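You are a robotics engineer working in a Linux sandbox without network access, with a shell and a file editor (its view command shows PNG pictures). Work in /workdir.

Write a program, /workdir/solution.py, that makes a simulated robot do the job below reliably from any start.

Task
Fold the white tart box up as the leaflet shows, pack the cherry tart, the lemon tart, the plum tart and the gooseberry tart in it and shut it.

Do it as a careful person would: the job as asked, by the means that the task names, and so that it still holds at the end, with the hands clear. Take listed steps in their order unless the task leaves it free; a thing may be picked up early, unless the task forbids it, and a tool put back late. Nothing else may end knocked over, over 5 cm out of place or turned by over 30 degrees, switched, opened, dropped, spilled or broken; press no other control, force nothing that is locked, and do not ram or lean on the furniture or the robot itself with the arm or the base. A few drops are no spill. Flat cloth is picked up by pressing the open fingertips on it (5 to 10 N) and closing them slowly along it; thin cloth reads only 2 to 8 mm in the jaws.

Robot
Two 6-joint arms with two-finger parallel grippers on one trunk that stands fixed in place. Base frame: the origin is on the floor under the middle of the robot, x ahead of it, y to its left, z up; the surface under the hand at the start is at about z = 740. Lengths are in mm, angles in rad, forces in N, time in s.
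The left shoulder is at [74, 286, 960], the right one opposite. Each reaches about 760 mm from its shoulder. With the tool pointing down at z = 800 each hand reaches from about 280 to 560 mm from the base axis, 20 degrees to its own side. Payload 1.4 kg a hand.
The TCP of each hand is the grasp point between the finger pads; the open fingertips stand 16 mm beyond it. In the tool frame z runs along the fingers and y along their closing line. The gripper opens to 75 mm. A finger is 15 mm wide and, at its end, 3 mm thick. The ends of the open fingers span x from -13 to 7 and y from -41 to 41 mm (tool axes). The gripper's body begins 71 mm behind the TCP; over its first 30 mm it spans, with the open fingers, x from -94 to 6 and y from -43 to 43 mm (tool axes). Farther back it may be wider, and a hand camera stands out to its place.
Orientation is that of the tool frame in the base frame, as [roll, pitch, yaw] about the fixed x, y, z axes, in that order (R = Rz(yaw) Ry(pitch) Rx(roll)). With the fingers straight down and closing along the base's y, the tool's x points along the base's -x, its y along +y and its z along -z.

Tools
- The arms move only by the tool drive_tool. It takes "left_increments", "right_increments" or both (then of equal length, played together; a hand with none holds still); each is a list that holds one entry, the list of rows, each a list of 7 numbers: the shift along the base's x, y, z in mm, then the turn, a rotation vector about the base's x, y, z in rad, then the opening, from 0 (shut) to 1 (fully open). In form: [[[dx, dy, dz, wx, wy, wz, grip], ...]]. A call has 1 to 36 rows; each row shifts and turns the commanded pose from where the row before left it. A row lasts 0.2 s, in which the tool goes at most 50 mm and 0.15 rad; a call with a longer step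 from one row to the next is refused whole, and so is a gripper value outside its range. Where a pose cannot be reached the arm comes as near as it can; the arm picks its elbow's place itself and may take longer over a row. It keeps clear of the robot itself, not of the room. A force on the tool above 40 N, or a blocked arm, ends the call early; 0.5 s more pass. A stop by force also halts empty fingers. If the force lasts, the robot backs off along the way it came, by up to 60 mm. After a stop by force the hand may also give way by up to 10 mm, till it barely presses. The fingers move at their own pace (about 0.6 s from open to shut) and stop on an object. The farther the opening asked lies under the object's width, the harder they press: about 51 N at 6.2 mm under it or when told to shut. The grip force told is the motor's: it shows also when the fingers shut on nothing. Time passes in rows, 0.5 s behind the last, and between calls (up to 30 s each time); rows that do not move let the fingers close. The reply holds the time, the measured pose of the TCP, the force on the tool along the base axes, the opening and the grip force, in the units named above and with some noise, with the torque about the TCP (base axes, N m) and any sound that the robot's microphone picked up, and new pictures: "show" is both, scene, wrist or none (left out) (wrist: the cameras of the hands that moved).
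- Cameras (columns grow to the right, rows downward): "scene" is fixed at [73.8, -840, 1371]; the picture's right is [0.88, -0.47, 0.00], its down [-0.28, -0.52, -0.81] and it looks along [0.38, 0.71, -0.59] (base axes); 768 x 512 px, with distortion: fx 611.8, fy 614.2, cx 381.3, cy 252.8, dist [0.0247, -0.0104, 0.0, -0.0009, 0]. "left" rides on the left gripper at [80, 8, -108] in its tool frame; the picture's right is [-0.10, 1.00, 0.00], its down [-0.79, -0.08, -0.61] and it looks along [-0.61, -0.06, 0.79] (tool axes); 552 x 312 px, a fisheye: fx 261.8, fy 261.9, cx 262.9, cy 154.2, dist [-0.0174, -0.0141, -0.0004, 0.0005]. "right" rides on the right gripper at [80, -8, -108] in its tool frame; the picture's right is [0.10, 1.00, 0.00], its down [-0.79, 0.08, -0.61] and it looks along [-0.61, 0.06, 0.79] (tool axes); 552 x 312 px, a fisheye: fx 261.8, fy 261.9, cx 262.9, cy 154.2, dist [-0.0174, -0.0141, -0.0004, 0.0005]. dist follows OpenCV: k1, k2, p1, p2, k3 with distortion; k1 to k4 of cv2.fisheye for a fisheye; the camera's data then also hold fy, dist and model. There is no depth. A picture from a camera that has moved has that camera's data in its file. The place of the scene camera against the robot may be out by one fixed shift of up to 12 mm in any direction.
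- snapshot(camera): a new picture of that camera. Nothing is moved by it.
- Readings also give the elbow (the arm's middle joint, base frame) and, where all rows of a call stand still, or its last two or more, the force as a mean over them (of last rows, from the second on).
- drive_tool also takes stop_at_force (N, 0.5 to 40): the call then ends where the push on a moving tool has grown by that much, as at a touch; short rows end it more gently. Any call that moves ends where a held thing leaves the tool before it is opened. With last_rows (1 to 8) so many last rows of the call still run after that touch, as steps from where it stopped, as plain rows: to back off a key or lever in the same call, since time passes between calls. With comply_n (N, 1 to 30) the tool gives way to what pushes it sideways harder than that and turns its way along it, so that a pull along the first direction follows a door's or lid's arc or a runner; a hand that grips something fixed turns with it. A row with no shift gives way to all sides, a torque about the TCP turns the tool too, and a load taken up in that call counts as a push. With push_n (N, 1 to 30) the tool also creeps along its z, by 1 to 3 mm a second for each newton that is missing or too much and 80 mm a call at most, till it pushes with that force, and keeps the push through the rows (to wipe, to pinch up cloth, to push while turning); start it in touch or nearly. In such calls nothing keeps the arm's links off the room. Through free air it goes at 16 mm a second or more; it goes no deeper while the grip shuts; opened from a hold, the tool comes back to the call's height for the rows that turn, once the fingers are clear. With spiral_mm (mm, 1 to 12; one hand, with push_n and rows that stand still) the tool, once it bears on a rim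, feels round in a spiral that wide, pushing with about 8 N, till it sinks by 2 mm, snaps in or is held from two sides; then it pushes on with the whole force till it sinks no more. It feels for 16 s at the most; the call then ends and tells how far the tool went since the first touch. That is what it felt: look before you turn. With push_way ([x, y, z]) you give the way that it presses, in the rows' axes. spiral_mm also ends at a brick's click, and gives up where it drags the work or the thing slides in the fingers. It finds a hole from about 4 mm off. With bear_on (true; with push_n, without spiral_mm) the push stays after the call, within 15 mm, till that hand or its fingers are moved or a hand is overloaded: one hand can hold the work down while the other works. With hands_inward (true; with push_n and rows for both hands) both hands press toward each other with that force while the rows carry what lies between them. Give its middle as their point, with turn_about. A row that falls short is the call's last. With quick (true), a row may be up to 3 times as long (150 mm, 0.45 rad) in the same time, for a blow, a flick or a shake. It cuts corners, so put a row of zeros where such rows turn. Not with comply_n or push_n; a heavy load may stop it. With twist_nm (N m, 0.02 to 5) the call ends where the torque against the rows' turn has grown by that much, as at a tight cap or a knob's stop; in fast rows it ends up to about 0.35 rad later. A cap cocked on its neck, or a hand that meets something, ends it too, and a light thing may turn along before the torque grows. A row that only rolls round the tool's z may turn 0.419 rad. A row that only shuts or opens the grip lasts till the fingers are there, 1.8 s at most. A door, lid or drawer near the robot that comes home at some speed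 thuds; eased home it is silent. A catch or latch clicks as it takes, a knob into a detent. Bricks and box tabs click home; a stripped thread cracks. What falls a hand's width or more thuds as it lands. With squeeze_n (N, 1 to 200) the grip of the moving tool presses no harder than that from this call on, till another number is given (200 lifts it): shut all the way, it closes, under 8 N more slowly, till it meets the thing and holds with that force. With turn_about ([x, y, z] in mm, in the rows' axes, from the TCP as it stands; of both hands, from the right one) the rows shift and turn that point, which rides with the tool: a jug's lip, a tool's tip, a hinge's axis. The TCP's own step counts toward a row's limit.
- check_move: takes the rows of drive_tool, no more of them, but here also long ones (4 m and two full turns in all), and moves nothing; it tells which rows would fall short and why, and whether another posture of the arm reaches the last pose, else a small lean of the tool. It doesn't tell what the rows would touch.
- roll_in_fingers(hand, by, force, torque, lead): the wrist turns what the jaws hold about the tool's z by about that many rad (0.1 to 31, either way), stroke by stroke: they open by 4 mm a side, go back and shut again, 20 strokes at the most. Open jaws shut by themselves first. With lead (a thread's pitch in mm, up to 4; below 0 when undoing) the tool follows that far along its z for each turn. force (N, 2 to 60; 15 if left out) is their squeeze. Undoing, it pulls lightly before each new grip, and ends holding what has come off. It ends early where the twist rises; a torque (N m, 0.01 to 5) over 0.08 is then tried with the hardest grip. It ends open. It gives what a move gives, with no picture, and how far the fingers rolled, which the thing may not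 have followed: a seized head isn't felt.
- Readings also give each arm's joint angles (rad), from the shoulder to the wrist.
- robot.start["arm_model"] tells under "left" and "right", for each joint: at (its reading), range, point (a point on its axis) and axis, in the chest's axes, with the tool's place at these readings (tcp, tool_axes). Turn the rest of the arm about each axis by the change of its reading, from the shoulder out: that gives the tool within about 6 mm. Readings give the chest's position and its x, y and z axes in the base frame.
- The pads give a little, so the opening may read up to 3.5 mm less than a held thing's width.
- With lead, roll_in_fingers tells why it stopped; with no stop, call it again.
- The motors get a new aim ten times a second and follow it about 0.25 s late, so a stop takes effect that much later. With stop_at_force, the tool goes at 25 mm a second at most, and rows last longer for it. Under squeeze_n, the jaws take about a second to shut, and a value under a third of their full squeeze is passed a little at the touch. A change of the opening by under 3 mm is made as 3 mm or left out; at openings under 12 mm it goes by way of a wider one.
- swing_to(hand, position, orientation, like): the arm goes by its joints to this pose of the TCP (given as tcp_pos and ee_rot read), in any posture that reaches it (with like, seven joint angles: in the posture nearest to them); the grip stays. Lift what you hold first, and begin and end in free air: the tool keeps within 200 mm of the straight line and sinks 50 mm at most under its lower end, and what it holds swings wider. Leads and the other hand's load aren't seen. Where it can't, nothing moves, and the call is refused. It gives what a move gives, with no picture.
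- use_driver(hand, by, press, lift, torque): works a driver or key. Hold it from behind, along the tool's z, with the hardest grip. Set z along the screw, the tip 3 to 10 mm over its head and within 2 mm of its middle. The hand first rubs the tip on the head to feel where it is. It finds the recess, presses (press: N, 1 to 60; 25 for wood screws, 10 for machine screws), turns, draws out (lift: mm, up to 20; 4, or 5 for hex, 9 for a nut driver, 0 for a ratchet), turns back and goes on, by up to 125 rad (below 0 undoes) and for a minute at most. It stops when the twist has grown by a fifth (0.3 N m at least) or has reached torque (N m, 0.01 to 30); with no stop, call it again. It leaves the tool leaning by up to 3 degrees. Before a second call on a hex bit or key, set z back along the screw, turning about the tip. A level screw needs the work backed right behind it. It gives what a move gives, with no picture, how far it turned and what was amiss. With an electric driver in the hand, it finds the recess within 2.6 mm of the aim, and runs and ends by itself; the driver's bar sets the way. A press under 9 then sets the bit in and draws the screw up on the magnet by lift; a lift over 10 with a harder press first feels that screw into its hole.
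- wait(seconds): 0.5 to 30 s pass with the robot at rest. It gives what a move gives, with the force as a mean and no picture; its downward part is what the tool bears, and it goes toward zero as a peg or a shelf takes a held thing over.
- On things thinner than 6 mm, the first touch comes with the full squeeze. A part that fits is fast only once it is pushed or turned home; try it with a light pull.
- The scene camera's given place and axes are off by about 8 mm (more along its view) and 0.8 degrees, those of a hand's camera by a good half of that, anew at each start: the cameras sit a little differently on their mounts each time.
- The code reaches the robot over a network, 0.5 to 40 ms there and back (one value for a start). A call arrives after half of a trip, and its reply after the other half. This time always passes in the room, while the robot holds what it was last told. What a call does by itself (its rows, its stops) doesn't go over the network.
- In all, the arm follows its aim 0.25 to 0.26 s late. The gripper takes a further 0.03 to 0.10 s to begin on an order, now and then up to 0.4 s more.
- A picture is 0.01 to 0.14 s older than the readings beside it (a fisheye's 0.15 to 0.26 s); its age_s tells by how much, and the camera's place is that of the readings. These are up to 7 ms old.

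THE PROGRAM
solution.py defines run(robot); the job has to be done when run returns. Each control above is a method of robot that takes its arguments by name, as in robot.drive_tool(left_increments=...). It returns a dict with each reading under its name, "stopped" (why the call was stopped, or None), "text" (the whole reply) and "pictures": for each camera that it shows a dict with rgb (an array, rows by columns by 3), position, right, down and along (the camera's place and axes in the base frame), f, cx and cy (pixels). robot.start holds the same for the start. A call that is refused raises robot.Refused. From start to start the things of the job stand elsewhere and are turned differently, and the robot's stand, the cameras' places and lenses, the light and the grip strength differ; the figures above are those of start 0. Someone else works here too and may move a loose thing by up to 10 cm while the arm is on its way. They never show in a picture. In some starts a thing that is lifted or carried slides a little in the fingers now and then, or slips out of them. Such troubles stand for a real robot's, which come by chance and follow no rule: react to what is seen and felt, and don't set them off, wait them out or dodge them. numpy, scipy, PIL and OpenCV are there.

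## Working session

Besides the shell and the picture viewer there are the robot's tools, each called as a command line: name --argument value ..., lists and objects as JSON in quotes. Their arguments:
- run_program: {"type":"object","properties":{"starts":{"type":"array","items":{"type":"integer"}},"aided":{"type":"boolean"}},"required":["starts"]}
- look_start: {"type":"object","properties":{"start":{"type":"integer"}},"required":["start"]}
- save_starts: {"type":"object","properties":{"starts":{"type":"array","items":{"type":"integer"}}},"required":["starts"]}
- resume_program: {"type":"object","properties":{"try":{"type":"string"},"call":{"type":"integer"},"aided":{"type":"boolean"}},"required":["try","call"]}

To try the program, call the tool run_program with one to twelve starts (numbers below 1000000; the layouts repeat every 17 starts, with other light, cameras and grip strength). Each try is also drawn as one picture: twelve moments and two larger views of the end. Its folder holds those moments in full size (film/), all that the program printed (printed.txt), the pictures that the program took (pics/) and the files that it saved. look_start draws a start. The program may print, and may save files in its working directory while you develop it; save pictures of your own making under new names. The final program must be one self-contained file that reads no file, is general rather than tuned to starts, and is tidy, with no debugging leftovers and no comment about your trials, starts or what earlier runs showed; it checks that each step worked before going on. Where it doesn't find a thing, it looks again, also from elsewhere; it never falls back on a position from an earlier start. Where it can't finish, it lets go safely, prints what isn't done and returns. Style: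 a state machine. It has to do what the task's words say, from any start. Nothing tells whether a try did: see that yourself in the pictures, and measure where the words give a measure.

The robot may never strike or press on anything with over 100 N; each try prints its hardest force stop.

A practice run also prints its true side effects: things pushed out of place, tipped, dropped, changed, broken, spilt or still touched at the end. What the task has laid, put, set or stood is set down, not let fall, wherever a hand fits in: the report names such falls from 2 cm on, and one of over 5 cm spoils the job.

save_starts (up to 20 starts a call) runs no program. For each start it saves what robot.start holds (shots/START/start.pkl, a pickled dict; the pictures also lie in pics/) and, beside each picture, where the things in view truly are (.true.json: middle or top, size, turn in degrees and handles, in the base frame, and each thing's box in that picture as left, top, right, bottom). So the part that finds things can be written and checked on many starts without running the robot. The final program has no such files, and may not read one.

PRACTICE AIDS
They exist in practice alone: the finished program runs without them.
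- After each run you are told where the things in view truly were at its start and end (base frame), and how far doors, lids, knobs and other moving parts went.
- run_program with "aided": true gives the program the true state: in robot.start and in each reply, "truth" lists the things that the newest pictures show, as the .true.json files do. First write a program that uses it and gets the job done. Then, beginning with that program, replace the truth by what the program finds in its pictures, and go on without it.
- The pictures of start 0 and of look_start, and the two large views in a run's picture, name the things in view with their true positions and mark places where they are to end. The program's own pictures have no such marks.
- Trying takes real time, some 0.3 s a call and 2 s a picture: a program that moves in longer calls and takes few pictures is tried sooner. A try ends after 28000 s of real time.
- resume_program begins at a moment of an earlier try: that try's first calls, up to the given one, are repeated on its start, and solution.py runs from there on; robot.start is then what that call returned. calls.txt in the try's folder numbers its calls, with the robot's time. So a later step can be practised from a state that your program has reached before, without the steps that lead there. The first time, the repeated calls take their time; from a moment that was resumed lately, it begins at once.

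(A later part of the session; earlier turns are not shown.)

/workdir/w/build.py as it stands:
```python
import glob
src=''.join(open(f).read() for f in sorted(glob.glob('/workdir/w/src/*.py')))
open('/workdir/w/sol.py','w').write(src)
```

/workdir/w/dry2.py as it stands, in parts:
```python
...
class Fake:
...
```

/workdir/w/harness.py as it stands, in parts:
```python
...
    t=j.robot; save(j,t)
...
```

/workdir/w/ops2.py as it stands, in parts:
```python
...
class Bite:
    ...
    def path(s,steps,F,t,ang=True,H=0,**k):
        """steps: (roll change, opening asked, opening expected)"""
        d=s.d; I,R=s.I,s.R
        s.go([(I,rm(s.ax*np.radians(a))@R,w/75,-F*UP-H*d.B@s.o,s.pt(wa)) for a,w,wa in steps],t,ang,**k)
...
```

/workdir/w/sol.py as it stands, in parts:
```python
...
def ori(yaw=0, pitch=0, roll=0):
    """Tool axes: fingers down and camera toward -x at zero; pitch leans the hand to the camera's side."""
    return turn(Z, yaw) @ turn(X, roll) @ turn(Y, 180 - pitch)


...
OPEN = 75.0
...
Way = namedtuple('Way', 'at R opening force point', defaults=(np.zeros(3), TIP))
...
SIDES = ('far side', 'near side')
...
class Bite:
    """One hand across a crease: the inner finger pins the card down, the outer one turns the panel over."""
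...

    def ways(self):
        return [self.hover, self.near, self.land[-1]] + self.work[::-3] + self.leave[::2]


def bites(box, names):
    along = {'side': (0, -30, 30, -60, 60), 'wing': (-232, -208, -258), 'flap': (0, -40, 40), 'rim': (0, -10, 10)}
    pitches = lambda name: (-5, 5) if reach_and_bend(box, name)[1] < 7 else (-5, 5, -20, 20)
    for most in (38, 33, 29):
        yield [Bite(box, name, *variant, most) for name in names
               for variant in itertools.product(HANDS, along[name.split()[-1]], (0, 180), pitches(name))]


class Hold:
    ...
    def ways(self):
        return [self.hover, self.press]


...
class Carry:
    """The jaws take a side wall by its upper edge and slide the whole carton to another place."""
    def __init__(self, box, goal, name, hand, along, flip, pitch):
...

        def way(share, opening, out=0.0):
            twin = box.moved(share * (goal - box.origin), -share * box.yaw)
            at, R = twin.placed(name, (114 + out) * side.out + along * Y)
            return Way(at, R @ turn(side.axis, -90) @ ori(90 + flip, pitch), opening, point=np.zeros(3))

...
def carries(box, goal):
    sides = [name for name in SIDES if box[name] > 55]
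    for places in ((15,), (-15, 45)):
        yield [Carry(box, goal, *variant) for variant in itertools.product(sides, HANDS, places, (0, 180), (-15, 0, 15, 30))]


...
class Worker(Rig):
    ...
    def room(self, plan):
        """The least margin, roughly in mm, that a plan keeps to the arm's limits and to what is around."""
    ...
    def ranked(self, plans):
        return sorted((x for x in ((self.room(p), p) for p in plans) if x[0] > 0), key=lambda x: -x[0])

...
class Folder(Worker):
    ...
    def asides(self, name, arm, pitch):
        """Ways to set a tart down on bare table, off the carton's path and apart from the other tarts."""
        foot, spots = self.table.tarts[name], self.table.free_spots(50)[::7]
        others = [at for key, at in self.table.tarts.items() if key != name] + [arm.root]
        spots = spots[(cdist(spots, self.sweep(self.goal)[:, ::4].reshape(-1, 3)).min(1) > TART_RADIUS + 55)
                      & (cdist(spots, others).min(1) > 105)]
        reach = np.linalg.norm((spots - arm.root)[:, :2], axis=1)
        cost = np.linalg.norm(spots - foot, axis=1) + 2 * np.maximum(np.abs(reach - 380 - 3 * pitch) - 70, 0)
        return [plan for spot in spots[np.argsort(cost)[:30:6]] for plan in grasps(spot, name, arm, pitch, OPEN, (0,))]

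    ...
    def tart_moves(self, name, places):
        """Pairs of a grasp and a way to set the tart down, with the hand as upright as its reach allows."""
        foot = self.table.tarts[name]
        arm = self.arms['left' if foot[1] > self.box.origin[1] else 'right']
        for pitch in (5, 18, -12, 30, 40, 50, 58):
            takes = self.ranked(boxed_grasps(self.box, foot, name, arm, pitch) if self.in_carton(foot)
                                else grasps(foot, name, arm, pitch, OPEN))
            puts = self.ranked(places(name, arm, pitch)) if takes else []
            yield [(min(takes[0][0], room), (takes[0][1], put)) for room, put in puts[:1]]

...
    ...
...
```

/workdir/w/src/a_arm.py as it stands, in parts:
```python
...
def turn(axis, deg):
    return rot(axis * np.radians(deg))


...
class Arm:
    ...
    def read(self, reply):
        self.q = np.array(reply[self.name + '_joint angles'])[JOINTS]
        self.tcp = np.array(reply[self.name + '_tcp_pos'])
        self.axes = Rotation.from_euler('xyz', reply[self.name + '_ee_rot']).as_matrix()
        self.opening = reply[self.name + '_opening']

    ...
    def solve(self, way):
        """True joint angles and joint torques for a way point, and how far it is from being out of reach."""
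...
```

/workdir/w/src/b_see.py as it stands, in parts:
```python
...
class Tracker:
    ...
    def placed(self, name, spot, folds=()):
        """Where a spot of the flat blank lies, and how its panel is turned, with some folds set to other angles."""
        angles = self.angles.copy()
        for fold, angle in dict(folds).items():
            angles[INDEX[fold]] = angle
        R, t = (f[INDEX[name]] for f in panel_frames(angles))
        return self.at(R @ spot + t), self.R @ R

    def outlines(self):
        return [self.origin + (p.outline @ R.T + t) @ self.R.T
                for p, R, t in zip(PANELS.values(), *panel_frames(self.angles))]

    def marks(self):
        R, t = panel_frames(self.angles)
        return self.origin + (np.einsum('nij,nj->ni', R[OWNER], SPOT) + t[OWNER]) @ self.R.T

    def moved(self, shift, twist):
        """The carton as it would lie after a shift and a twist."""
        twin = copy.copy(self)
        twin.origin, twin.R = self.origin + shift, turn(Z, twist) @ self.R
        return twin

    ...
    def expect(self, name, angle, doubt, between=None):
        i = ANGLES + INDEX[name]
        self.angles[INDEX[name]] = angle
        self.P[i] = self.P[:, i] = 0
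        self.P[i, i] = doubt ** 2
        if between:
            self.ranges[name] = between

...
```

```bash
        self.push_along(push.hand, push.work[4:] + [push.home], 7)
        self.follow({stop.hand: stop.leave}, step=20)
        self.swing({tuck.hand: tuck.hover._replace(at=tuck.hover.at + 50 * box.R @ Y)})
        self.follow({tuck.hand: [tuck.hover]})
        self.settle({tuck.hand: tuck.near})
        for way in tuck.work:
            backing = box.R @ Y * max(0, -way.force @ box.R @ Y - 1)
            self.follow({tuck.hand: [way], push.hand: [push.home._replace(force=backing)]}, step=6)
        self.follow({push.hand: push.leave}, step=15)
        self.follow({tuck.hand: tuck.leave}, step=12)
        self.follow({h: [self.above(h, a.here(), 230)] for h, a in self.arms.items()})
        box.loosen(shift=6, yaw=2, folds=1)
        box.guesses = [{'back': (87, 2), 'lid': (83, 4), 'flap': (93, 3)}] + [
            {'back': (back, 7), 'lid': (lid, 7), 'flap': (62, 7)} for back, lid in ((50, 30), (50, 45), (62, 45), (75, 60))]
        self.park(push.hand)
        self.go({tuck.hand: self.lookout(tuck.hand, *box.at(0, 70, 0)[:2], -30, 5)})
        self.look(tuck.hand)
        return box['lid'] > 74

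    def press_lid(self):
        box = self.box
        plan = self.choose(lid_presses(box))
        self.go({plan.hand: plan.hover})
        self.look(plan.hand)
        if box['back'] + box['lid'] > 177:
            return True
        plan = LidPress(box, *plan.variant)
        self.follow({plan.hand: [plan.hover, plan.near]})
        self.push_along(plan.hand, plan.work, 12)
        self.robot.wait(seconds=25)
        self.follow({plan.hand: plan.leave}, step=12)
        box.loosen(shift=2, yaw=1)
        box.guesses = [{'back': (88, 1.5), 'lid': (lid, 3), 'flap': (180 - lid, 3)} for lid in (84, 89, 94)]
        return False


# ---------------------------------------------------------------- the state machine

# The main line of states: what each is to do, the step with its arguments, and how often it may be tried.
STATES = [('find the things', Folder.find_things, (), 2),
          ('raise a side', Folder.crease, (SIDES, 74), 14),
          *[('raise the ' + name, Folder.raise_side, (name,), 14) for name in SIDES],
          *[('fold in the ' + name, Folder.fold_ear, (name,), 6) for name in EARS],
          ('crease the inner wall', Folder.crease, (['rim'], 45), 14),
          ('raise the front wall', Folder.lift, ('front', 24), 6),
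          ('lock the front wall', Folder.lock_front, (), 6),
          *[('fold the ' + name, Folder.crease, ([name], 81), 14) for name in WINGS],
          ('fold the flap', Folder.crease, (['flap'], 45), 14),
          ('crease the back wall', Folder.lift, ('back', 10), 6),
          ('raise the lid', Folder.raise_lid, (), 5),
          ('pack the tarts', Folder.pack, (), 24),
          ('shut the lid', Folder.shut, (), 6),
          ('press the lid home', Folder.press_lid, (), 6)]
DETOURS = {'find the carton again': 30, 'put the tart down': 8, 'bring the carton within reach': 20}


class Job(Folder):
    """Goes through STATES in their order, by way of a detour whenever the carton or a tart is out of place."""

    def __init__(self, robot):
        super().__init__(robot)
        self.stage = 0
        self.tries = Counter()

    def next_state(self):
        carrying = [arm for arm in self.arms.values() if arm.holding]
        if self.stage and not self.carton_seen:
            return 'find the carton again', Job.survey, (140, 28)
        if carrying:
            return 'put the tart down', Job.put_down, (carrying[0],)
        if 1 < self.stage < len(STATES) - 1 and not self.box.ranges and self.misplaced():
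            return 'bring the carton within reach', Job.move_carton, ()
        return STATES[self.stage][:3]

    def put_down(self, arm):
        """Sets down a tart that is still in the hand: in the carton if that can be done, or else on the table."""
        pitch = self.grasp_pitch
        self.table.tarts[arm.holding] = arm.tcp * (1, 1, 0) + TABLE * Z
        groups = [self.slots, self.asides][self.box['back'] < 34 or self.tries['put the tart down'] > 3:]
        put = self.choose(places(arm.holding, arm, pitch) for places in groups)
        del self.table.tarts[arm.holding]
        self.set_down(put)

    def advance(self):
        name, step, arguments = self.next_state()
        self.tries[name] += 1
        if self.tries[name] > DETOURS.get(name, STATES[self.stage][3]):
            raise Trouble('could not ' + name)
        try:
            if step(self, *arguments) and name not in DETOURS:
                self.stage, self.cramped = self.stage + 1, False
        except Upset:
            self.withdraw()

    def work(self):
        try:
            while self.stage < len(STATES):
                self.advance()
            print('The box is folded, packed and shut.')
        except (Trouble, self.robot.Refused) as trouble:
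            print('Stopped: %s. Not done: %s.' % (trouble, ', '.join(state[0] for state in STATES[self.stage:])))
        self.withdraw()
        for hand in HANDS:
            self.park(hand)


def run(robot):
    Job(robot).work()
E
python - <<'E'
def sub(p,a,b):
    s=open(p).read(); assert s.count(a)==1,(p,a,s.count(a)); open(p,'w').write(s.replace(a,b))
p='/workdir/w/src/f_steps.py'
sub(p,"        take, put = self.choose_tart_move(name, places)\n","        take, put = self.accept(self.tart_moves(name, places), 14)\n")
sub(p,"""    def choose_tart_move(self, name, places):
        return self.accept(self.tart_moves(name, places), 14)

""","")
sub(p,"        self.set_down(put, places)\n","        self.set_down(put)\n")
sub(p,"    def set_down(self, put, places):","    def set_down(self, put):")
sub(p,"        arm.holding = name\n","        arm.holding, self.grasp_pitch = name, take.variant[3]\n")
sub(p,"        self.bite = None\n","        self.bite = None\n        self.grasp_pitch = 0\n")
p='/workdir/w/src/a_arm.py'
sub(p,"import itertools\nfrom collections import namedtuple","import functools\nimport itertools\nfrom collections import Counter, namedtuple")
E
cp harness.py harness_old.py
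cat > harness.py <<'E'
import sys,os,pickle,time,copy,glob,traceback
sys.path.insert(0,'/workdir/w'); exec(open('/workdir/w/build.py').read())
import sol
from sol import *
np.set_printoptions(suppress=True,precision=1,linewidth=220)
SH={'right side':'near side','left side':'far side','right front ear':'near front ear','left front ear':'far front ear','right back ear':'near back ear','left back ear':'far back ear','front wall':'front','wall top':'rim','inner wall':'inner','back wall':'back','lid':'lid','right lid wing':'near wing','left lid wing':'far wing','lid flap':'flap'}
AB={n:''.join(w[0] for w in n.split()).upper() if ' ' in n else n[:2] for n in PANELS}
LOG=[None]
def log(*a,**k):
    if LOG[0]: print(*a,**k,file=LOG[0],flush=True)
    else: print(*a,**k)
class Tap:
    mute=()
    def __init__(s,robot,n=0):
        s.robot=robot; s.start=robot.start; s.Refused=robot.Refused; s.n=n; s.T={}; s.fresh=set(); s.fake=type(robot).__name__=='Fake'; s.t=0
        s.f=open('tap.pkl','wb'); s.note('start',{},robot.start)
        if not s.fake: LOG[0]=open('log.txt','w')
    def note(s,name,k,r):
        if r.get('truth'): s.fresh=set()
        for t in r.get('truth') or []:
            n=t['name'].replace('white tart box','').strip() or 'box'; n=SH.get(n,n); s.T[n]=t; s.fresh.add(n)
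        pickle.dump((s.n,name,k,{a:b for a,b in r.items() if a!='pictures'}),s.f); s.f.flush(); s.r=r; s.t=r.get('t',s.t)
        ex=[l for l in r.get('text','').split('\n') if l and not l.startswith(('t:','left_','right_','chest','left joints','right joints','pictures','stops so far','stopped in'))]
        if name=='drive_tool' and (ex or r.get('stopped')): log('    #%d >>'%s.n,r.get('stopped') or '',' | '.join(ex)[:200])
    def __getattr__(s,name):
        f=getattr(s.robot,name)
        def call(**k):
            s.n+=1; r=f(**k); s.note(name,k,r); return r
        return call
    def true(s,box=None,tol=0):
        b=s.T.get('box'); o=''
        if b:
            y=(b['yaw'])%360-180; c=np.array(b['centre'][:2])-turn(Z,y)[:2,1]*1.8
            o='(%.0f %.0f y%d%s)'%(*c,y,' tilt%d'%b['tilt'] if b['tilt'] else '')
        if box is not None: o+=' d(%+.0f %+.0f %+.1f)'%(*(box.origin[:2]-c),box.yaw-y) if b else ' est(%.0f %.0f %.1f)'%(*box.origin[:2],box.yaw)
        last=s.__dict__.setdefault('shown',{})
        for n in list(PANELS)[1:]:
            t=s.T[n]['now'] if n in s.fresh else None; e=box[n] if box is not None else t or 0
            if abs(e-last.get(n,(0,0))[0])>3 or t is not None and (abs(t-last.get(n,(0,0))[1])>3 or abs(t-e)>5) or tol<0 and abs(e)>2:
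                o+=' %s=%s'%(AB[n],'?' if t is None else '%.0f'%t)+('/%.0f'%e if box is not None else '')+('!' if t is not None and abs(t-e)>7 else ''); last[n]=e,e if t is None else t
        return o
    def peek(s,box=None,tag=''):
        s.snapshot(camera='scene'); log('    #%d %s'%(s.n,tag),s.true(box))
def save(job,tap):
    if tap.fake: return
    job.robot=None; pickle.dump(job,open('ck_%d.pkl'%tap.n,'wb')); job.robot=tap
def ck(run,n): return pickle.load(open(glob.glob('/workdir/runs/%s*/ck_%d.pkl'%(run,n))[0],'rb'))
def load(run,n,robot):
    job=ck(run,n); job.robot=Tap(robot,n); job.box.tap=None
    if job.robot.fake: robot.adopt(job)
    TAP[0]=job.robot; return job
def fresh(robot):
    TAP[0]=Tap(robot); return Job(TAP[0])
TAP=[None]
def calls(run):
    f=open(glob.glob('/workdir/runs/%s*/tap.pkl'%run)[0],'rb')
    while True:
        try: yield pickle.load(f)
        except EOFError: return
def wrap(cls,name):
    def deco(f):
        old=getattr(cls,name); setattr(cls,name,lambda s,*a,**k:f(old,s,*a,**k))
    return deco
@wrap(Rig,'view')
def _(old,j,hand):
    v=old(j,hand); t=j.robot
    if not t.fake: pickle.dump((t.n,hand,j.box,t.r['pictures'][hand],dict(t.T),set(t.fresh)),open('look_%d.pkl'%t.n,'wb'))
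    return v
SHARES=[]
@wrap(Tracker,'trial')
def _(old,b,*a):
    r=old(b,*a); SHARES.append(r[0]); return r
@wrap(Tracker,'see_carton')
def _(old,b,hand,view):
    SHARES.clear(); r=old(b,hand,view)
    if TAP[0]: log('    #%d %s %s%s'%(TAP[0].n,hand[0],'q' if r else 'FAIL','/'.join('%.2f'%x for x in SHARES)),TAP[0].true(b))
    return r
@wrap(Worker,'accept')
def _(old,j,options,enough):
    seen=[]
    def spy():
        for g in options: g=list(g); seen.extend(g); yield g
    try: r=old(j,spy(),enough)
    except Upset: log('    NO PLAN'); raise
    fmt=lambda p:'%s%s'%(getattr(p,'name',''),tuple(round(x) if isinstance(x,float) else x for x in p.variant))
    log('    room %.0f'%max(x[0] for x in seen),*[fmt(p).replace("'","").replace(', ',',') for p in (r if isinstance(r,tuple) else [r])]); return r
def tarts(j):
    T=j.robot.T; o=''
    for n,f in j.tarts().items():
        t=T.get(n+' tart'); o+=' %s%s'%(n[0].upper() if n in j.packed else n[0],'(%.0f %.0f)'%tuple(f[:2]))
        if t and n+' tart' in j.robot.fresh:
            o+='d(%+.0f %+.0f)'%tuple(f[:2]-t['centre'][:2])+(' tilt%d'%t['tilt'] if t['tilt'] else '')
            if j.in_carton(f) and 'box' in T: o+='in(%.0f %.0f z%.0f)'%tuple((vec(*t['centre'])-T['box']['centre'])@turn(Z,T['box']['yaw']-180)+(0,1.8,0))
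    return o
for nm in ('find_tarts','spot_tart','count_packed'):
    @wrap(Worker,nm)
    def _(old,j,*a,nm=nm,**k):
        try: return old(j,*a,**k)
        finally: log('    #%d %s'%(j.robot.n,nm),tarts(j))
@wrap(Folder,'grip_point')
def _(old,j,hand,view):
    r=old(j,hand,view); log('    grip',r,'w%.1f'%j.arms[hand].opening); return r
STOP=[99]
@wrap(Job,'advance')
def _(old,j):
    if j.stage>=STOP[0]: raise Trouble('dev stop')
    save(j,j.robot); log('#%d t%.0f %s'%(j.robot.n,j.robot.t,j.next_state()[0]))
    if j.stage==1 and not j.tries['raise a side']: log('    goal',j.goal,'edge',j.table.near_edge(),'in way',j.in_the_way(j.goal))
    old(j)
@wrap(Worker,'withdraw')
def _(old,j):
    e=sys.exc_info()
    if e[0]: log('    UPSET in',' < '.join(f.name for f in traceback.extract_tb(e[2])[::-1][:4]))
    old(j)
def finish(j):
    t=j.robot; save(j,t)
    if not t.fake:
        j.park('right'); j.go({'left':j.lookout('left',*j.box.at(0,70,0)[:2],-30,5)}); t.snapshot(camera='left'); log('END #%d t%.0f'%(t.n,t.t),t.true(j.box,-1)); j.park('left')
E
python - <<'E'
p='/workdir/w/dry2.py'; s=open(p).read()
i=s.index("def find(j):")
s=s[:i]+'''def things(j):
    T={}
    for c in ('scene','left','right'):
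        for t in json.load(open(f'/workdir/shots/{j.robot.robot.k}/pics/000_{c}.true.json'))['things']: T[t['name']]=t
    b=T['white tart box']; j.box.R=turn(Z,b['yaw']-180); j.box.origin=vec(*b['centre'][:2],740)-j.box.R[:,1]*1.8; j.carton_seen=True
    j.table.tarts={n:vec(*T[n+' tart']['centre'][:2],740) for n in FILLINGS}; c=j.table.cells
    j.table.seen[:]=True; j.table.bare[:]=(c[...,0]>min(b['centre'][0]-150,220))&(np.abs(c[...,1])<600)
    j.table.white[:]=(c[...,0]>b['centre'][0]+200)&(np.abs(c[...,1]-b['centre'][1]+70)<200); j.table.bare&=~j.table.white
    for o in j.box.outlines(): j.table.bare&=~(cdist(c.reshape(-1,3),j.box.marks()).min(1)<90).reshape(c.shape[:2]); break
def look(j,hand):
    for n,(a,d) in (j.box.guesses or [{}])[0].items(): j.box.expect(n,a,d)
    for n in j.box.ranges:
        if j.box[n]>60 and n!='inner' and 'ear' not in n: j.box.expect(n,86 if 'wing' in n else 77 if 'side' in n else 58,1)
    if j.stage==len(STATES)-1 and j.box.guesses: j.box.expect('lid',92,1)
    j.box.ranges,j.box.guesses={},[]
def count(j,h,v):
    for n,f in list(j.table.tarts.items()):
        if j.in_carton(f): j.packed[n]=(j.table.tarts.pop(n)-j.box.origin)@j.box.R
_ft=Worker.find_tarts
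def ft(j,chart=False):
    for x,y,yaw,pitch in TABLE_LOOKOUTS: j.go({h:j.lookout(h,x,y*a.side,yaw,pitch) for h,a in j.arms.items()})
Worker.survey=lambda j,*a:things(j); Worker.look=look; Worker.find_tarts=ft; Worker.spot_tart=lambda *a:0; Worker.count_packed=count; Rig.view=lambda *a:None
Tracker.see_carton=lambda *a:True; Folder.grip_point=lambda *a:GRIP; Folder.check_grip=lambda *a:None; Arm.correct=lambda s:0
_f=Fake.__init__
def init(s,n): _f(s,n); s.k=n
Fake.__init__=init; Fake.Refused=KeyboardInterrupt
if __name__=='__main__':
    for n in sys.argv[1:] or [14]:
        f=Fake(int(n)); t=time.time(); j=fresh(f); j.work()
        print(n,'dry done',f.calls,'calls',f.rows,'rows %.0f s'%(time.time()-t))
'''
open(p,'w').write(s)
E
export OMP_NUM_THREADS=1 OPENBLAS_NUM_THREADS=1; python dry2.py 16 2>&1 | tail -120
```

```text
#0 t0 find the things
#33 t0 raise a side
    goal [402.   5. 740.] edge 416.0 in way ['plum']
    room 26 near side(left,-60,0,5,38)
#44 t0 raise a side
#50 t0 raise a side
#57 t0 raise a side
#58 t0 bring the carton within reach
    room 40 (plum,right,6,5,75) (plum,right,-16,5,75)
#78 t0 bring the carton within reach
    room 40 (near side,left,15,180,-15)
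#89 t0 raise the far side
    room 16 far side(left,60,0,5,38)
#97 t0 raise the far side
    room 21 far side(left,60,180,5,38)
#105 t0 raise the far side
#112 t0 raise the far side
#113 t0 raise the near side
#113 t0 fold in the far back ear
    room 31 (left,170,-35,5,-15,12) far back ear(right,1,26,87,0)
#127 t0 fold in the far front ear
    room 32 (right,-230,70,5,0,12) far front ear(left,-1,26,87,0)
#144 t0 fold in the near back ear
    room 25 (right,-230,0,5,28,12) near back ear(left,1,0,87,0)
#161 t0 fold in the near front ear
    room 32 (right,-230,35,5,0,12) near front ear(left,-1,26,78,0)
#178 t0 crease the inner wall
    room 17 rim(left,-10,0,5,38)
#190 t0 crease the inner wall
#197 t0 crease the inner wall
#204 t0 crease the inner wall
#205 t0 raise the front wall
    room 27 (right,-30,35,20,28,15) (inner,left,0,5,0,62)
#222 t0 lock the front wall
    room 22 (right,-30,0,5,15,17) (left,-50,-5)
#271 t0 fold the far wing
    room 20 far wing(right,-232,0,5,38)
#282 t0 fold the far wing
#288 t0 fold the far wing
#295 t0 fold the far wing
#296 t0 fold the near wing
    room 26 near wing(right,-258,180,5,38)
#304 t0 fold the near wing
#310 t0 fold the near wing
#317 t0 fold the near wing
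#318 t0 fold the flap
    room 29 flap(right,-40,0,5,38)
#326 t0 fold the flap
#332 t0 fold the flap
#338 t0 fold the flap
#339 t0 crease the back wall
    room 21 (left,20,-35,5,-28,15) (near wing,right,-232,5,47,66)
#356 t0 raise the lid
    room 8 (left,45,-70,5,-28,15) (right,5)
#377 t0 pack the tarts
    room 21 (gooseberry,right,39,18,75) (gooseberry,right,30,18,64)
#403 t0 pack the tarts
    room 19 (cherry,left,22,18,75) (cherry,left,-135,18,64)
#423 t0 pack the tarts
    room 18 (plum,right,-16,5,75) (plum,right,-45,5,64)
#449 t0 pack the tarts
    room 19 (lemon,left,56,18,75) (lemon,left,-45,18,64)
#469 t0 shut the lid
    room 27 (left,90,-25,0) (right,20)
    room 40 (left,5)
#503 t0 press the lid home
    room 40 (left,0,20)
#515 t0 press the lid home
    room 40 (left,0,20)
The box is folded, packed and shut.
16 dry done 505 calls 3791 rows 7 s
```

```bash
cd /workdir/w; python - <<'E'
p='dry2.py'; s=open(p).read()
a=s.index("    for o in j.box.outlines()"); b=s.index("def look(")
s=s[:a]+"    under=(cdist(c.reshape(-1,3),j.box.marks()).min(1)<30).reshape(c.shape[:2]); j.table.bare&=~under; j.table.seen&=~under\n"+s[b:]
open(p,'w').write(s)
E
export OMP_NUM_THREADS=1 OPENBLAS_NUM_THREADS=1; (python dry2.py 0 1 2 3 4 5 6 7 8 > d1.txt 2>&1 &); python dry2.py 9 10 11 12 13 14 15 16 > d2.txt 2>&1; sleep 12; cat d1.txt d2.txt | grep -E "goal|!call|NO PLAN|UPSET|dry done|Stopped|Error|room ([0-9]|1[0-3]) " | grep -v "room 8 (left,45" | cut -c1-170
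```

```text
    goal [380. -10. 740.] edge 218.0 in way []
0 dry done 486 calls 3669 rows 7 s
    goal [380.  20. 740.] edge 218.0 in way ['cherry']
1 dry done 495 calls 3641 rows 7 s
    goal [380.   5. 740.] edge 218.0 in way ['plum', 'gooseberry']
2 dry done 517 calls 3700 rows 7 s
    goal [380.   5. 740.] edge 218.0 in way ['gooseberry']
3 dry done 497 calls 3668 rows 7 s
    goal [380.   5. 740.] edge 218.0 in way ['plum', 'gooseberry']
    room 7 near side(left,-60,0,-20,29)
    NO PLAN
    UPSET in accept < _ < <lambda> < choose
    NO PLAN
    UPSET in accept < _ < <lambda> < choose
    NO PLAN
    UPSET in accept < _ < <lambda> < choose
    NO PLAN
    UPSET in accept < _ < <lambda> < choose
    NO PLAN
    UPSET in accept < _ < <lambda> < choose
    NO PLAN
    UPSET in accept < _ < <lambda> < choose
    NO PLAN
    UPSET in accept < _ < <lambda> < choose
    NO PLAN
    UPSET in accept < _ < <lambda> < choose
    NO PLAN
    UPSET in accept < _ < <lambda> < choose
    NO PLAN
    UPSET in accept < _ < <lambda> < choose
Stopped: could not raise a side. Not done: raise a side, raise the far side, raise the near side, fold in the far back ear, fold in the far front ear, fold in the near ba
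4 dry done 78 calls 496 rows 7 s
    goal [380.   5. 740.] edge 218.0 in way ['plum']
5 dry done 519 calls 3812 rows 9 s
    goal [369.   5. 740.] edge 194.0 in way ['plum']
6 dry done 500 calls 3642 rows 7 s
    goal [380.   5. 740.] edge 218.0 in way ['plum']
7 dry done 500 calls 3680 rows 7 s
    goal [380.   5. 740.] edge 206.0 in way ['lemon', 'gooseberry']
8 dry done 520 calls 3770 rows 7 s
    goal [380.   5. 740.] edge 218.0 in way ['plum']
9 dry done 500 calls 3670 rows 7 s
    goal [380. -25. 740.] edge 218.0 in way []
    room 5 (gooseberry,right,-12,50,75) (gooseberry,right,120,50,64)
10 dry done 496 calls 3741 rows 8 s
    goal [380.   5. 740.] edge 218.0 in way []
11 dry done 483 calls 3586 rows 8 s
    goal [391.   5. 740.] edge 218.0 in way ['plum', 'gooseberry']
12 dry done 525 calls 3851 rows 8 s
    goal [380.   5. 740.] edge 212.0 in way ['gooseberry']
13 dry done 467 calls 3468 rows 7 s
    goal [380.   5. 740.] edge 218.0 in way ['plum']
14 dry done 502 calls 3655 rows 7 s
    goal [358.   5. 740.] edge 188.0 in way []
    room 12 (right,-230,0,5,28,12) near back ear(left,1,0,87,0)
15 dry done 476 calls 3601 rows 7 s
    goal [380.   5. 740.] edge 218.0 in way ['plum']
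16 dry done 500 calls 3707 rows 7 s
```

```bash
cd /workdir/w; cat > t23.py <<'E'
from dry2 import *
np.set_printoptions(precision=2)
j=fresh(Fake(4)); things(j); box=j.box
for st in (0,25,45):
    box.expect('near side',st,1)
    for most in (38,29,22,16):
        R=[]
        for v in itertools.product(HANDS,(-60,0,60),(0,180),(-5,5,-20,20)):
            p=Bite(box,'near side',*v,most); R.append((j.room(p),v,p.reached,p))
        r,v,re,p=max(R,key=lambda x:x[0]); print(st,most,'%.0f'%r,v,re,[round(j.arms[p.hand].solve(w)[2]) for w in p.ways()])
    print([(j.arms[p.hand].solve(w)[0].round(2).tolist()) for w in p.ways()[3:4]])
print(j.arms['left'].limits.round(2).tolist())
for st in (30,40,50):
    box.expect('near side',st,1); goal=vec(380,5,740)
    print(st,[(round(r),p.variant) for r,p in j.ranked([Carry(box,goal,'near side',h,15,f,p) for h in HANDS for f in (0,180) for p in (-15,0,15,30)])][:4])
E
python t23.py
```

```text
0 38 20 ('left', 60, 0, 5) 32.0 [52, 52, 29, 20, 24, 28, 29, 29, 37, 41, 52, 52]
0 29 20 ('left', 60, 0, 5) 32.0 [52, 52, 29, 20, 24, 28, 29, 29, 37, 41, 52, 52]
0 22 22 ('left', 60, 0, 5) 28.0 [52, 52, 29, 22, 26, 29, 29, 29, 38, 44, 52]
0 16 24 ('left', 60, 0, 5) 20.0 [52, 52, 29, 24, 27, 29, 29, 29, 39, 44, 52]
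[[0.12, 0.85, 1.5, 1.06, 1.67, 1.69]]
25 38 -41 ('left', -60, 0, -20) 81.0 [52, 52, 27, -41, 23, 25, 27, 27, -34, 35, 41, 52]
25 29 22 ('left', -60, 0, -20) 69.0 [52, 52, 27, 22, 24, 26, 27, 31, 36, 52, 52]
25 22 28 ('left', 0, 180, 20) 57.0 [52, 52, 34, 28, 31, 34, 34, 37, 41, 52, 52]
25 16 30 ('left', 0, 180, 20) 49.0 [52, 52, 34, 30, 33, 34, 38, 44, 52]
[[0.29, 0.91, 1.39, 1.08, 1.19, -1.45]]
45 38 -70 ('right', 0, 0, 20) 147.0 [-70, -62, -58, -175, -171, -169, -141, -102, -71, -59, -172, -166, -100, -60, -64]
45 29 -7 ('left', -60, 0, -20) 147.0 [52, 52, 27, -7, 1, 7, 23, 25, 26, 27, -1, 11, 35, 41, 52]
45 22 26 ('left', 0, 180, 20) 111.0 [52, 52, 34, 26, 27, 28, 32, 34, 36, 37, 44, 52]
45 16 28 ('left', 0, 180, 20) 105.0 [52, 52, 34, 28, 29, 29, 33, 34, 37, 38, 44, 52]
[[0.28, 1.02, 1.18, 1.18, 1.19, -1.46]]
[[-2.58, 3.02], [-1.54, 2.06], [0.03, 3.05], [-1.54, 1.54], [0.03, 3.11], [-2.06, 2.06]]
30 []
40 []
50 []
```

```bash
cd /workdir/w; cat > ed.py <<'E'
def sub(p,a,b):
    p='/workdir/w/src/'+p+'.py'; s=open(p).read(); assert s.count(a)==1,(p,a,s.count(a)); open(p,'w').write(s.replace(a,b))
def cut(p,a,b,new=''):
    p='/workdir/w/src/'+p+'.py'; s=open(p).read(); i=s.index(a); k=s.index(b,i) if b else len(s); open(p,'w').write(s[:i]+new+s[k:])
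E
python - <<'E'
from ed import *
sub('d_plan',"for most in (38, 33, 29):","for most in (38, 33, 29, 22):")
cut('d_plan',"        def way(share, opening, out=0.0):","    def ways(self):\n        return [self.hover, self.near] + self.work + self.leave[-1:]",'''        self.stand = max(box[name], 80)

        def way(share, opening, out=0.0, stand=self.stand):
            twin = box.moved(share * (goal - box.origin), -share * box.yaw)
            at, R = twin.placed(name, (114 + out) * side.out + along * Y, {name: stand})
            return Way(at, R @ turn(side.axis, -90) @ ori(90 + flip, pitch), opening, point=np.zeros(3))

        self.hover, self.near = way(0, OPEN, 70, box[name]), way(0, 30, 0, box[name])
        self.take = [self.near._replace(opening=0)] * 6
        self.work = [way(share, 0) for share in np.linspace(0, 1, 5)]
        self.leave = [way(1, 30)] * 3 + [way(1, 30, 45), way(1, OPEN, 70)]

''')
sub('d_plan',"        self.stand = max(box[name], 80)\n\n        def way(share, opening, out=0.0, stand=self.stand):","        def way(share, opening, out=0.0, stand=max(box[name], 80)):")
sub('d_plan',"if box[name] > 55]","if box[name] > 45]")
sub('f_steps',"(SIDES, 74), 14)","(SIDES, 50), 14)")
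sub('f_steps',"np.abs(reach - 380 - 3 * pitch) - 70","np.abs(reach - 400 - 1.5 * pitch) - 50")
sub('f_steps',"""            puts = self.ranked(places(name, arm, pitch)) if takes else []
""","""            puts = self.ranked((places if pitch < 45 else self.asides)(name, arm, pitch)) if takes else []
""")
sub('f_steps','''        """Pairs of a grasp and a way to set the tart down, with the hand as upright as its reach allows."""''','''        """Pairs of a grasp and a way to set the tart down, with the hand as upright as its reach allows.

        A tart that takes a very slanted hand is only brought nearer.
        """''')
E
export OMP_NUM_THREADS=1 OPENBLAS_NUM_THREADS=1; (python dry2.py 0 1 2 3 4 5 6 7 8 > d1.txt 2>&1 &); python dry2.py 9 10 11 12 13 14 15 16 > d2.txt 2>&1; sleep 12; cat d1.txt d2.txt | grep -E "!call|NO PLAN|UPSET|Stopped|Error|room ([0-9]|1[0-3]) " | grep -v "room 8 (left,45" | cut -c1-170; grep -c "dry done" d1.txt d2.txt
cat > ../solution.py <<'E'
import sys; sys.path.insert(0,'/workdir/w')
from harness import *
def run(robot):
    j=fresh(robot); j.work(); finish(j)
E
```

```text
    room 12 (right,-230,0,5,28,12) near back ear(left,1,0,87,0)
d1.txt:9
d2.txt:8
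```

```bash
cd /workdir; ls; ls w; cat solution.py; wc w/src/*.py; cat w/harness.py
```

```text
pics
runs
shots
solution.py
start0
w
__pycache__
base.py
blank.png
build.py
coll.pkl
d1.txt
d2.txt
dev.py
dr.py
dry.py
dry2.py
ed.py
f0.txt
f1.txt
f2.py
feas.py
feas2.py
fitc.py
fitc2.out
fitc2.py
fitc3.py
fm.py
fr.py
geo.py
harness.py
harness_old.py
kin.py
leaf.png
m.png
m1.png
m2.png
mont.py
ops.py
ops2.py
pnp.pkl
sol.py
src
src_old1
t1.py
t10.py
t11.py
t12.py
t13.py
t14.py
t15.py
t16.py
t17.py
t18.py
t2.py
t20.py
t21.py
t22.py
t23.py
t3.py
t4.py
t5.py
t6.py
t7.py
t8.py
t9.py
top.py
vis.py
import sys; sys.path.insert(0,'/workdir/w')
from harness import *
def run(robot):
    j=fresh(robot); j.work(); finish(j)
  220  1334  9118 w/src/a_arm.py
  493  3363 25681 w/src/b_see.py
   88   584  4680 w/src/b_table.py
  103   546  4729 w/src/c_move.py
  412  2953 20734 w/src/d_plan.py
  202  1178  9952 w/src/e_job.py
  429  2155 20539 w/src/f_steps.py
 1947 12113 95433 total
import sys,os,pickle,time,copy,glob,traceback
sys.path.insert(0,'/workdir/w'); exec(open('/workdir/w/build.py').read())
import sol
from sol import *
np.set_printoptions(suppress=True,precision=1,linewidth=220)
SH={'right side':'near side','left side':'far side','right front ear':'near front ear','left front ear':'far front ear','right back ear':'near back ear','left back ear':'far back ear','front wall':'front','wall top':'rim','inner wall':'inner','back wall':'back','lid':'lid','right lid wing':'near wing','left lid wing':'far wing','lid flap':'flap'}
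AB={n:''.join(w[0] for w in n.split()).upper() if ' ' in n else n[:2] for n in PANELS}
LOG=[None]
def log(*a,**k):
    if LOG[0]: print(*a,**k,file=LOG[0],flush=True)
    else: print(*a,**k)
class Tap:
    mute=()
    def __init__(s,robot,n=0):
        s.robot=robot; s.start=robot.start; s.Refused=robot.Refused; s.n=n; s.T={}; s.fresh=set(); s.fake=type(robot).__name__=='Fake'; s.t=0
        s.f=open('tap.pkl','wb'); s.note('start',{},robot.start)
        if not s.fake: LOG[0]=open('log.txt','w')
    def note(s,name,k,r):
        if r.get('truth'): s.fresh=set()
        for t in r.get('truth') or []:
            n=t['name'].replace('white tart box','').strip() or 'box'; n=SH.get(n,n); s.T[n]=t; s.fresh.add(n)
        pickle.dump((s.n,name,k,{a:b for a,b in r.items() if a!='pictures'}),s.f); s.f.flush(); s.r=r; s.t=r.get('t',s.t)
        ex=[l for l in r.get('text','').split('\n') if l and not l.startswith(('t:','left_','right_','chest','left joints','right joints','pictures','stops so far','stopped in'))]
        if name=='drive_tool' and (ex or r.get('stopped')): log('    #%d >>'%s.n,r.get('stopped') or '',' | '.join(ex)[:200])
    def __getattr__(s,name):
        f=getattr(s.robot,name)
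        def call(**k):
            s.n+=1; r=f(**k); s.note(name,k,r); return r
        return call
    def true(s,box=None,tol=0):
        b=s.T.get('box'); o=''
        if b:
            y=(b['yaw'])%360-180; c=np.array(b['centre'][:2])-turn(Z,y)[:2,1]*1.8
            o='(%.0f %.0f y%d%s)'%(*c,y,' tilt%d'%b['tilt'] if b['tilt'] else '')
        if box is not None: o+=' d(%+.0f %+.0f %+.1f)'%(*(box.origin[:2]-c),box.yaw-y) if b else ' est(%.0f %.0f %.1f)'%(*box.origin[:2],box.yaw)
        last=s.__dict__.setdefault('shown',{})
        for n in list(PANELS)[1:]:
            t=s.T[n]['now'] if n in s.fresh else None; e=box[n] if box is not None else t or 0
            if abs(e-last.get(n,(0,0))[0])>3 or t is not None and (abs(t-last.get(n,(0,0))[1])>3 or abs(t-e)>5) or tol<0 and abs(e)>2:
                o+=' %s=%s'%(AB[n],'?' if t is None else '%.0f'%t)+('/%.0f'%e if box is not None else '')+('!' if t is not None and abs(t-e)>7 else ''); last[n]=e,e if t is None else t
        return o
    def peek(s,box=None,tag=''):
        s.snapshot(camera='scene'); log('    #%d %s'%(s.n,tag),s.true(box))
def save(job,tap):
    if tap.fake: return
    job.robot=None; pickle.dump(job,open('ck_%d.pkl'%tap.n,'wb')); job.robot=tap
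def ck(run,n): return pickle.load(open(glob.glob('/workdir/runs/%s*/ck_%d.pkl'%(run,n))[0],'rb'))
def load(run,n,robot):
    job=ck(run,n); job.robot=Tap(robot,n); job.box.tap=None
    if job.robot.fake: robot.adopt(job)
    TAP[0]=job.robot; return job
def fresh(robot):
    TAP[0]=Tap(robot); return Job(TAP[0])
TAP=[None]
def calls(run):
    f=open(glob.glob('/workdir/runs/%s*/tap.pkl'%run)[0],'rb')
    while True:
        try: yield pickle.load(f)
        except EOFError: return
def wrap(cls,name):
    def deco(f):
        old=getattr(cls,name); setattr(cls,name,lambda s,*a,**k:f(old,s,*a,**k))
    return deco
@wrap(Rig,'view')
def _(old,j,hand):
    v=old(j,hand); t=j.robot
    if not t.fake: pickle.dump((t.n,hand,j.box,t.r['pictures'][hand],dict(t.T),set(t.fresh)),open('look_%d.pkl'%t.n,'wb'))
    return v
SHARES=[]
@wrap(Tracker,'trial')
def _(old,b,*a):
    r=old(b,*a); SHARES.append(r[0]); return r
@wrap(Tracker,'see_carton')
def _(old,b,hand,view):
    SHARES.clear(); r=old(b,hand,view)
    if TAP[0]: log('    #%d %s %s%s'%(TAP[0].n,hand[0],'q' if r else 'FAIL','/'.join('%.2f'%x for x in SHARES)),TAP[0].true(b))
    return r
@wrap(Worker,'accept')
def _(old,j,options,enough):
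    seen=[]
    def spy():
        for g in options: g=list(g); seen.extend(g); yield g
    try: r=old(j,spy(),enough)
    except Upset: log('    NO PLAN'); raise
    fmt=lambda p:'%s%s'%(getattr(p,'name',''),tuple(round(x) if isinstance(x,float) else x for x in p.variant))
    log('    room %.0f'%max(x[0] for x in seen),*[fmt(p).replace("'","").replace(', ',',') for p in (r if isinstance(r,tuple) else [r])]); return r
def tarts(j):
    T=j.robot.T; o=''
    for n,f in j.tarts().items():
        t=T.get(n+' tart'); o+=' %s%s'%(n[0].upper() if n in j.packed else n[0],'(%.0f %.0f)'%tuple(f[:2]))
        if t and n+' tart' in j.robot.fresh:
            o+='d(%+.0f %+.0f)'%tuple(f[:2]-t['centre'][:2])+(' tilt%d'%t['tilt'] if t['tilt'] else '')
            if j.in_carton(f) and 'box' in T: o+='in(%.0f %.0f z%.0f)'%tuple((vec(*t['centre'])-T['box']['centre'])@turn(Z,T['box']['yaw']-180)+(0,1.8,0))
    return o
for nm in ('find_tarts','spot_tart','count_packed'):
    @wrap(Worker,nm)
    def _(old,j,*a,nm=nm,**k):
        try: return old(j,*a,**k)
        finally: log('    #%d %s'%(j.robot.n,nm),tarts(j))
@wrap(Folder,'grip_point')
def _(old,j,hand,view):
    r=old(j,hand,view); log('    grip',r,'w%.1f'%j.arms[hand].opening); return r
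STOP=[99]
@wrap(Job,'advance')
def _(old,j):
    if j.stage>=STOP[0]: raise Trouble('dev stop')
    save(j,j.robot); log('#%d t%.0f %s'%(j.robot.n,j.robot.t,j.next_state()[0]))
    if j.stage==1 and not j.tries['raise a side']: log('    goal',j.goal,'edge',j.table.near_edge(),'in way',j.in_the_way(j.goal))
    old(j)
@wrap(Worker,'withdraw')
def _(old,j):
    e=sys.exc_info()
    if e[0]: log('    UPSET in',' < '.join(f.name for f in traceback.extract_tb(e[2])[::-1][:4]))
    old(j)
def finish(j):
    t=j.robot; save(j,t)
    if not t.fake:
        j.park('right'); j.go({'left':j.lookout('left',*j.box.at(0,70,0)[:2],-30,5)}); t.snapshot(camera='left'); log('END #%d t%.0f'%(t.n,t.t),t.true(j.box,-1)); j.park('left')
```

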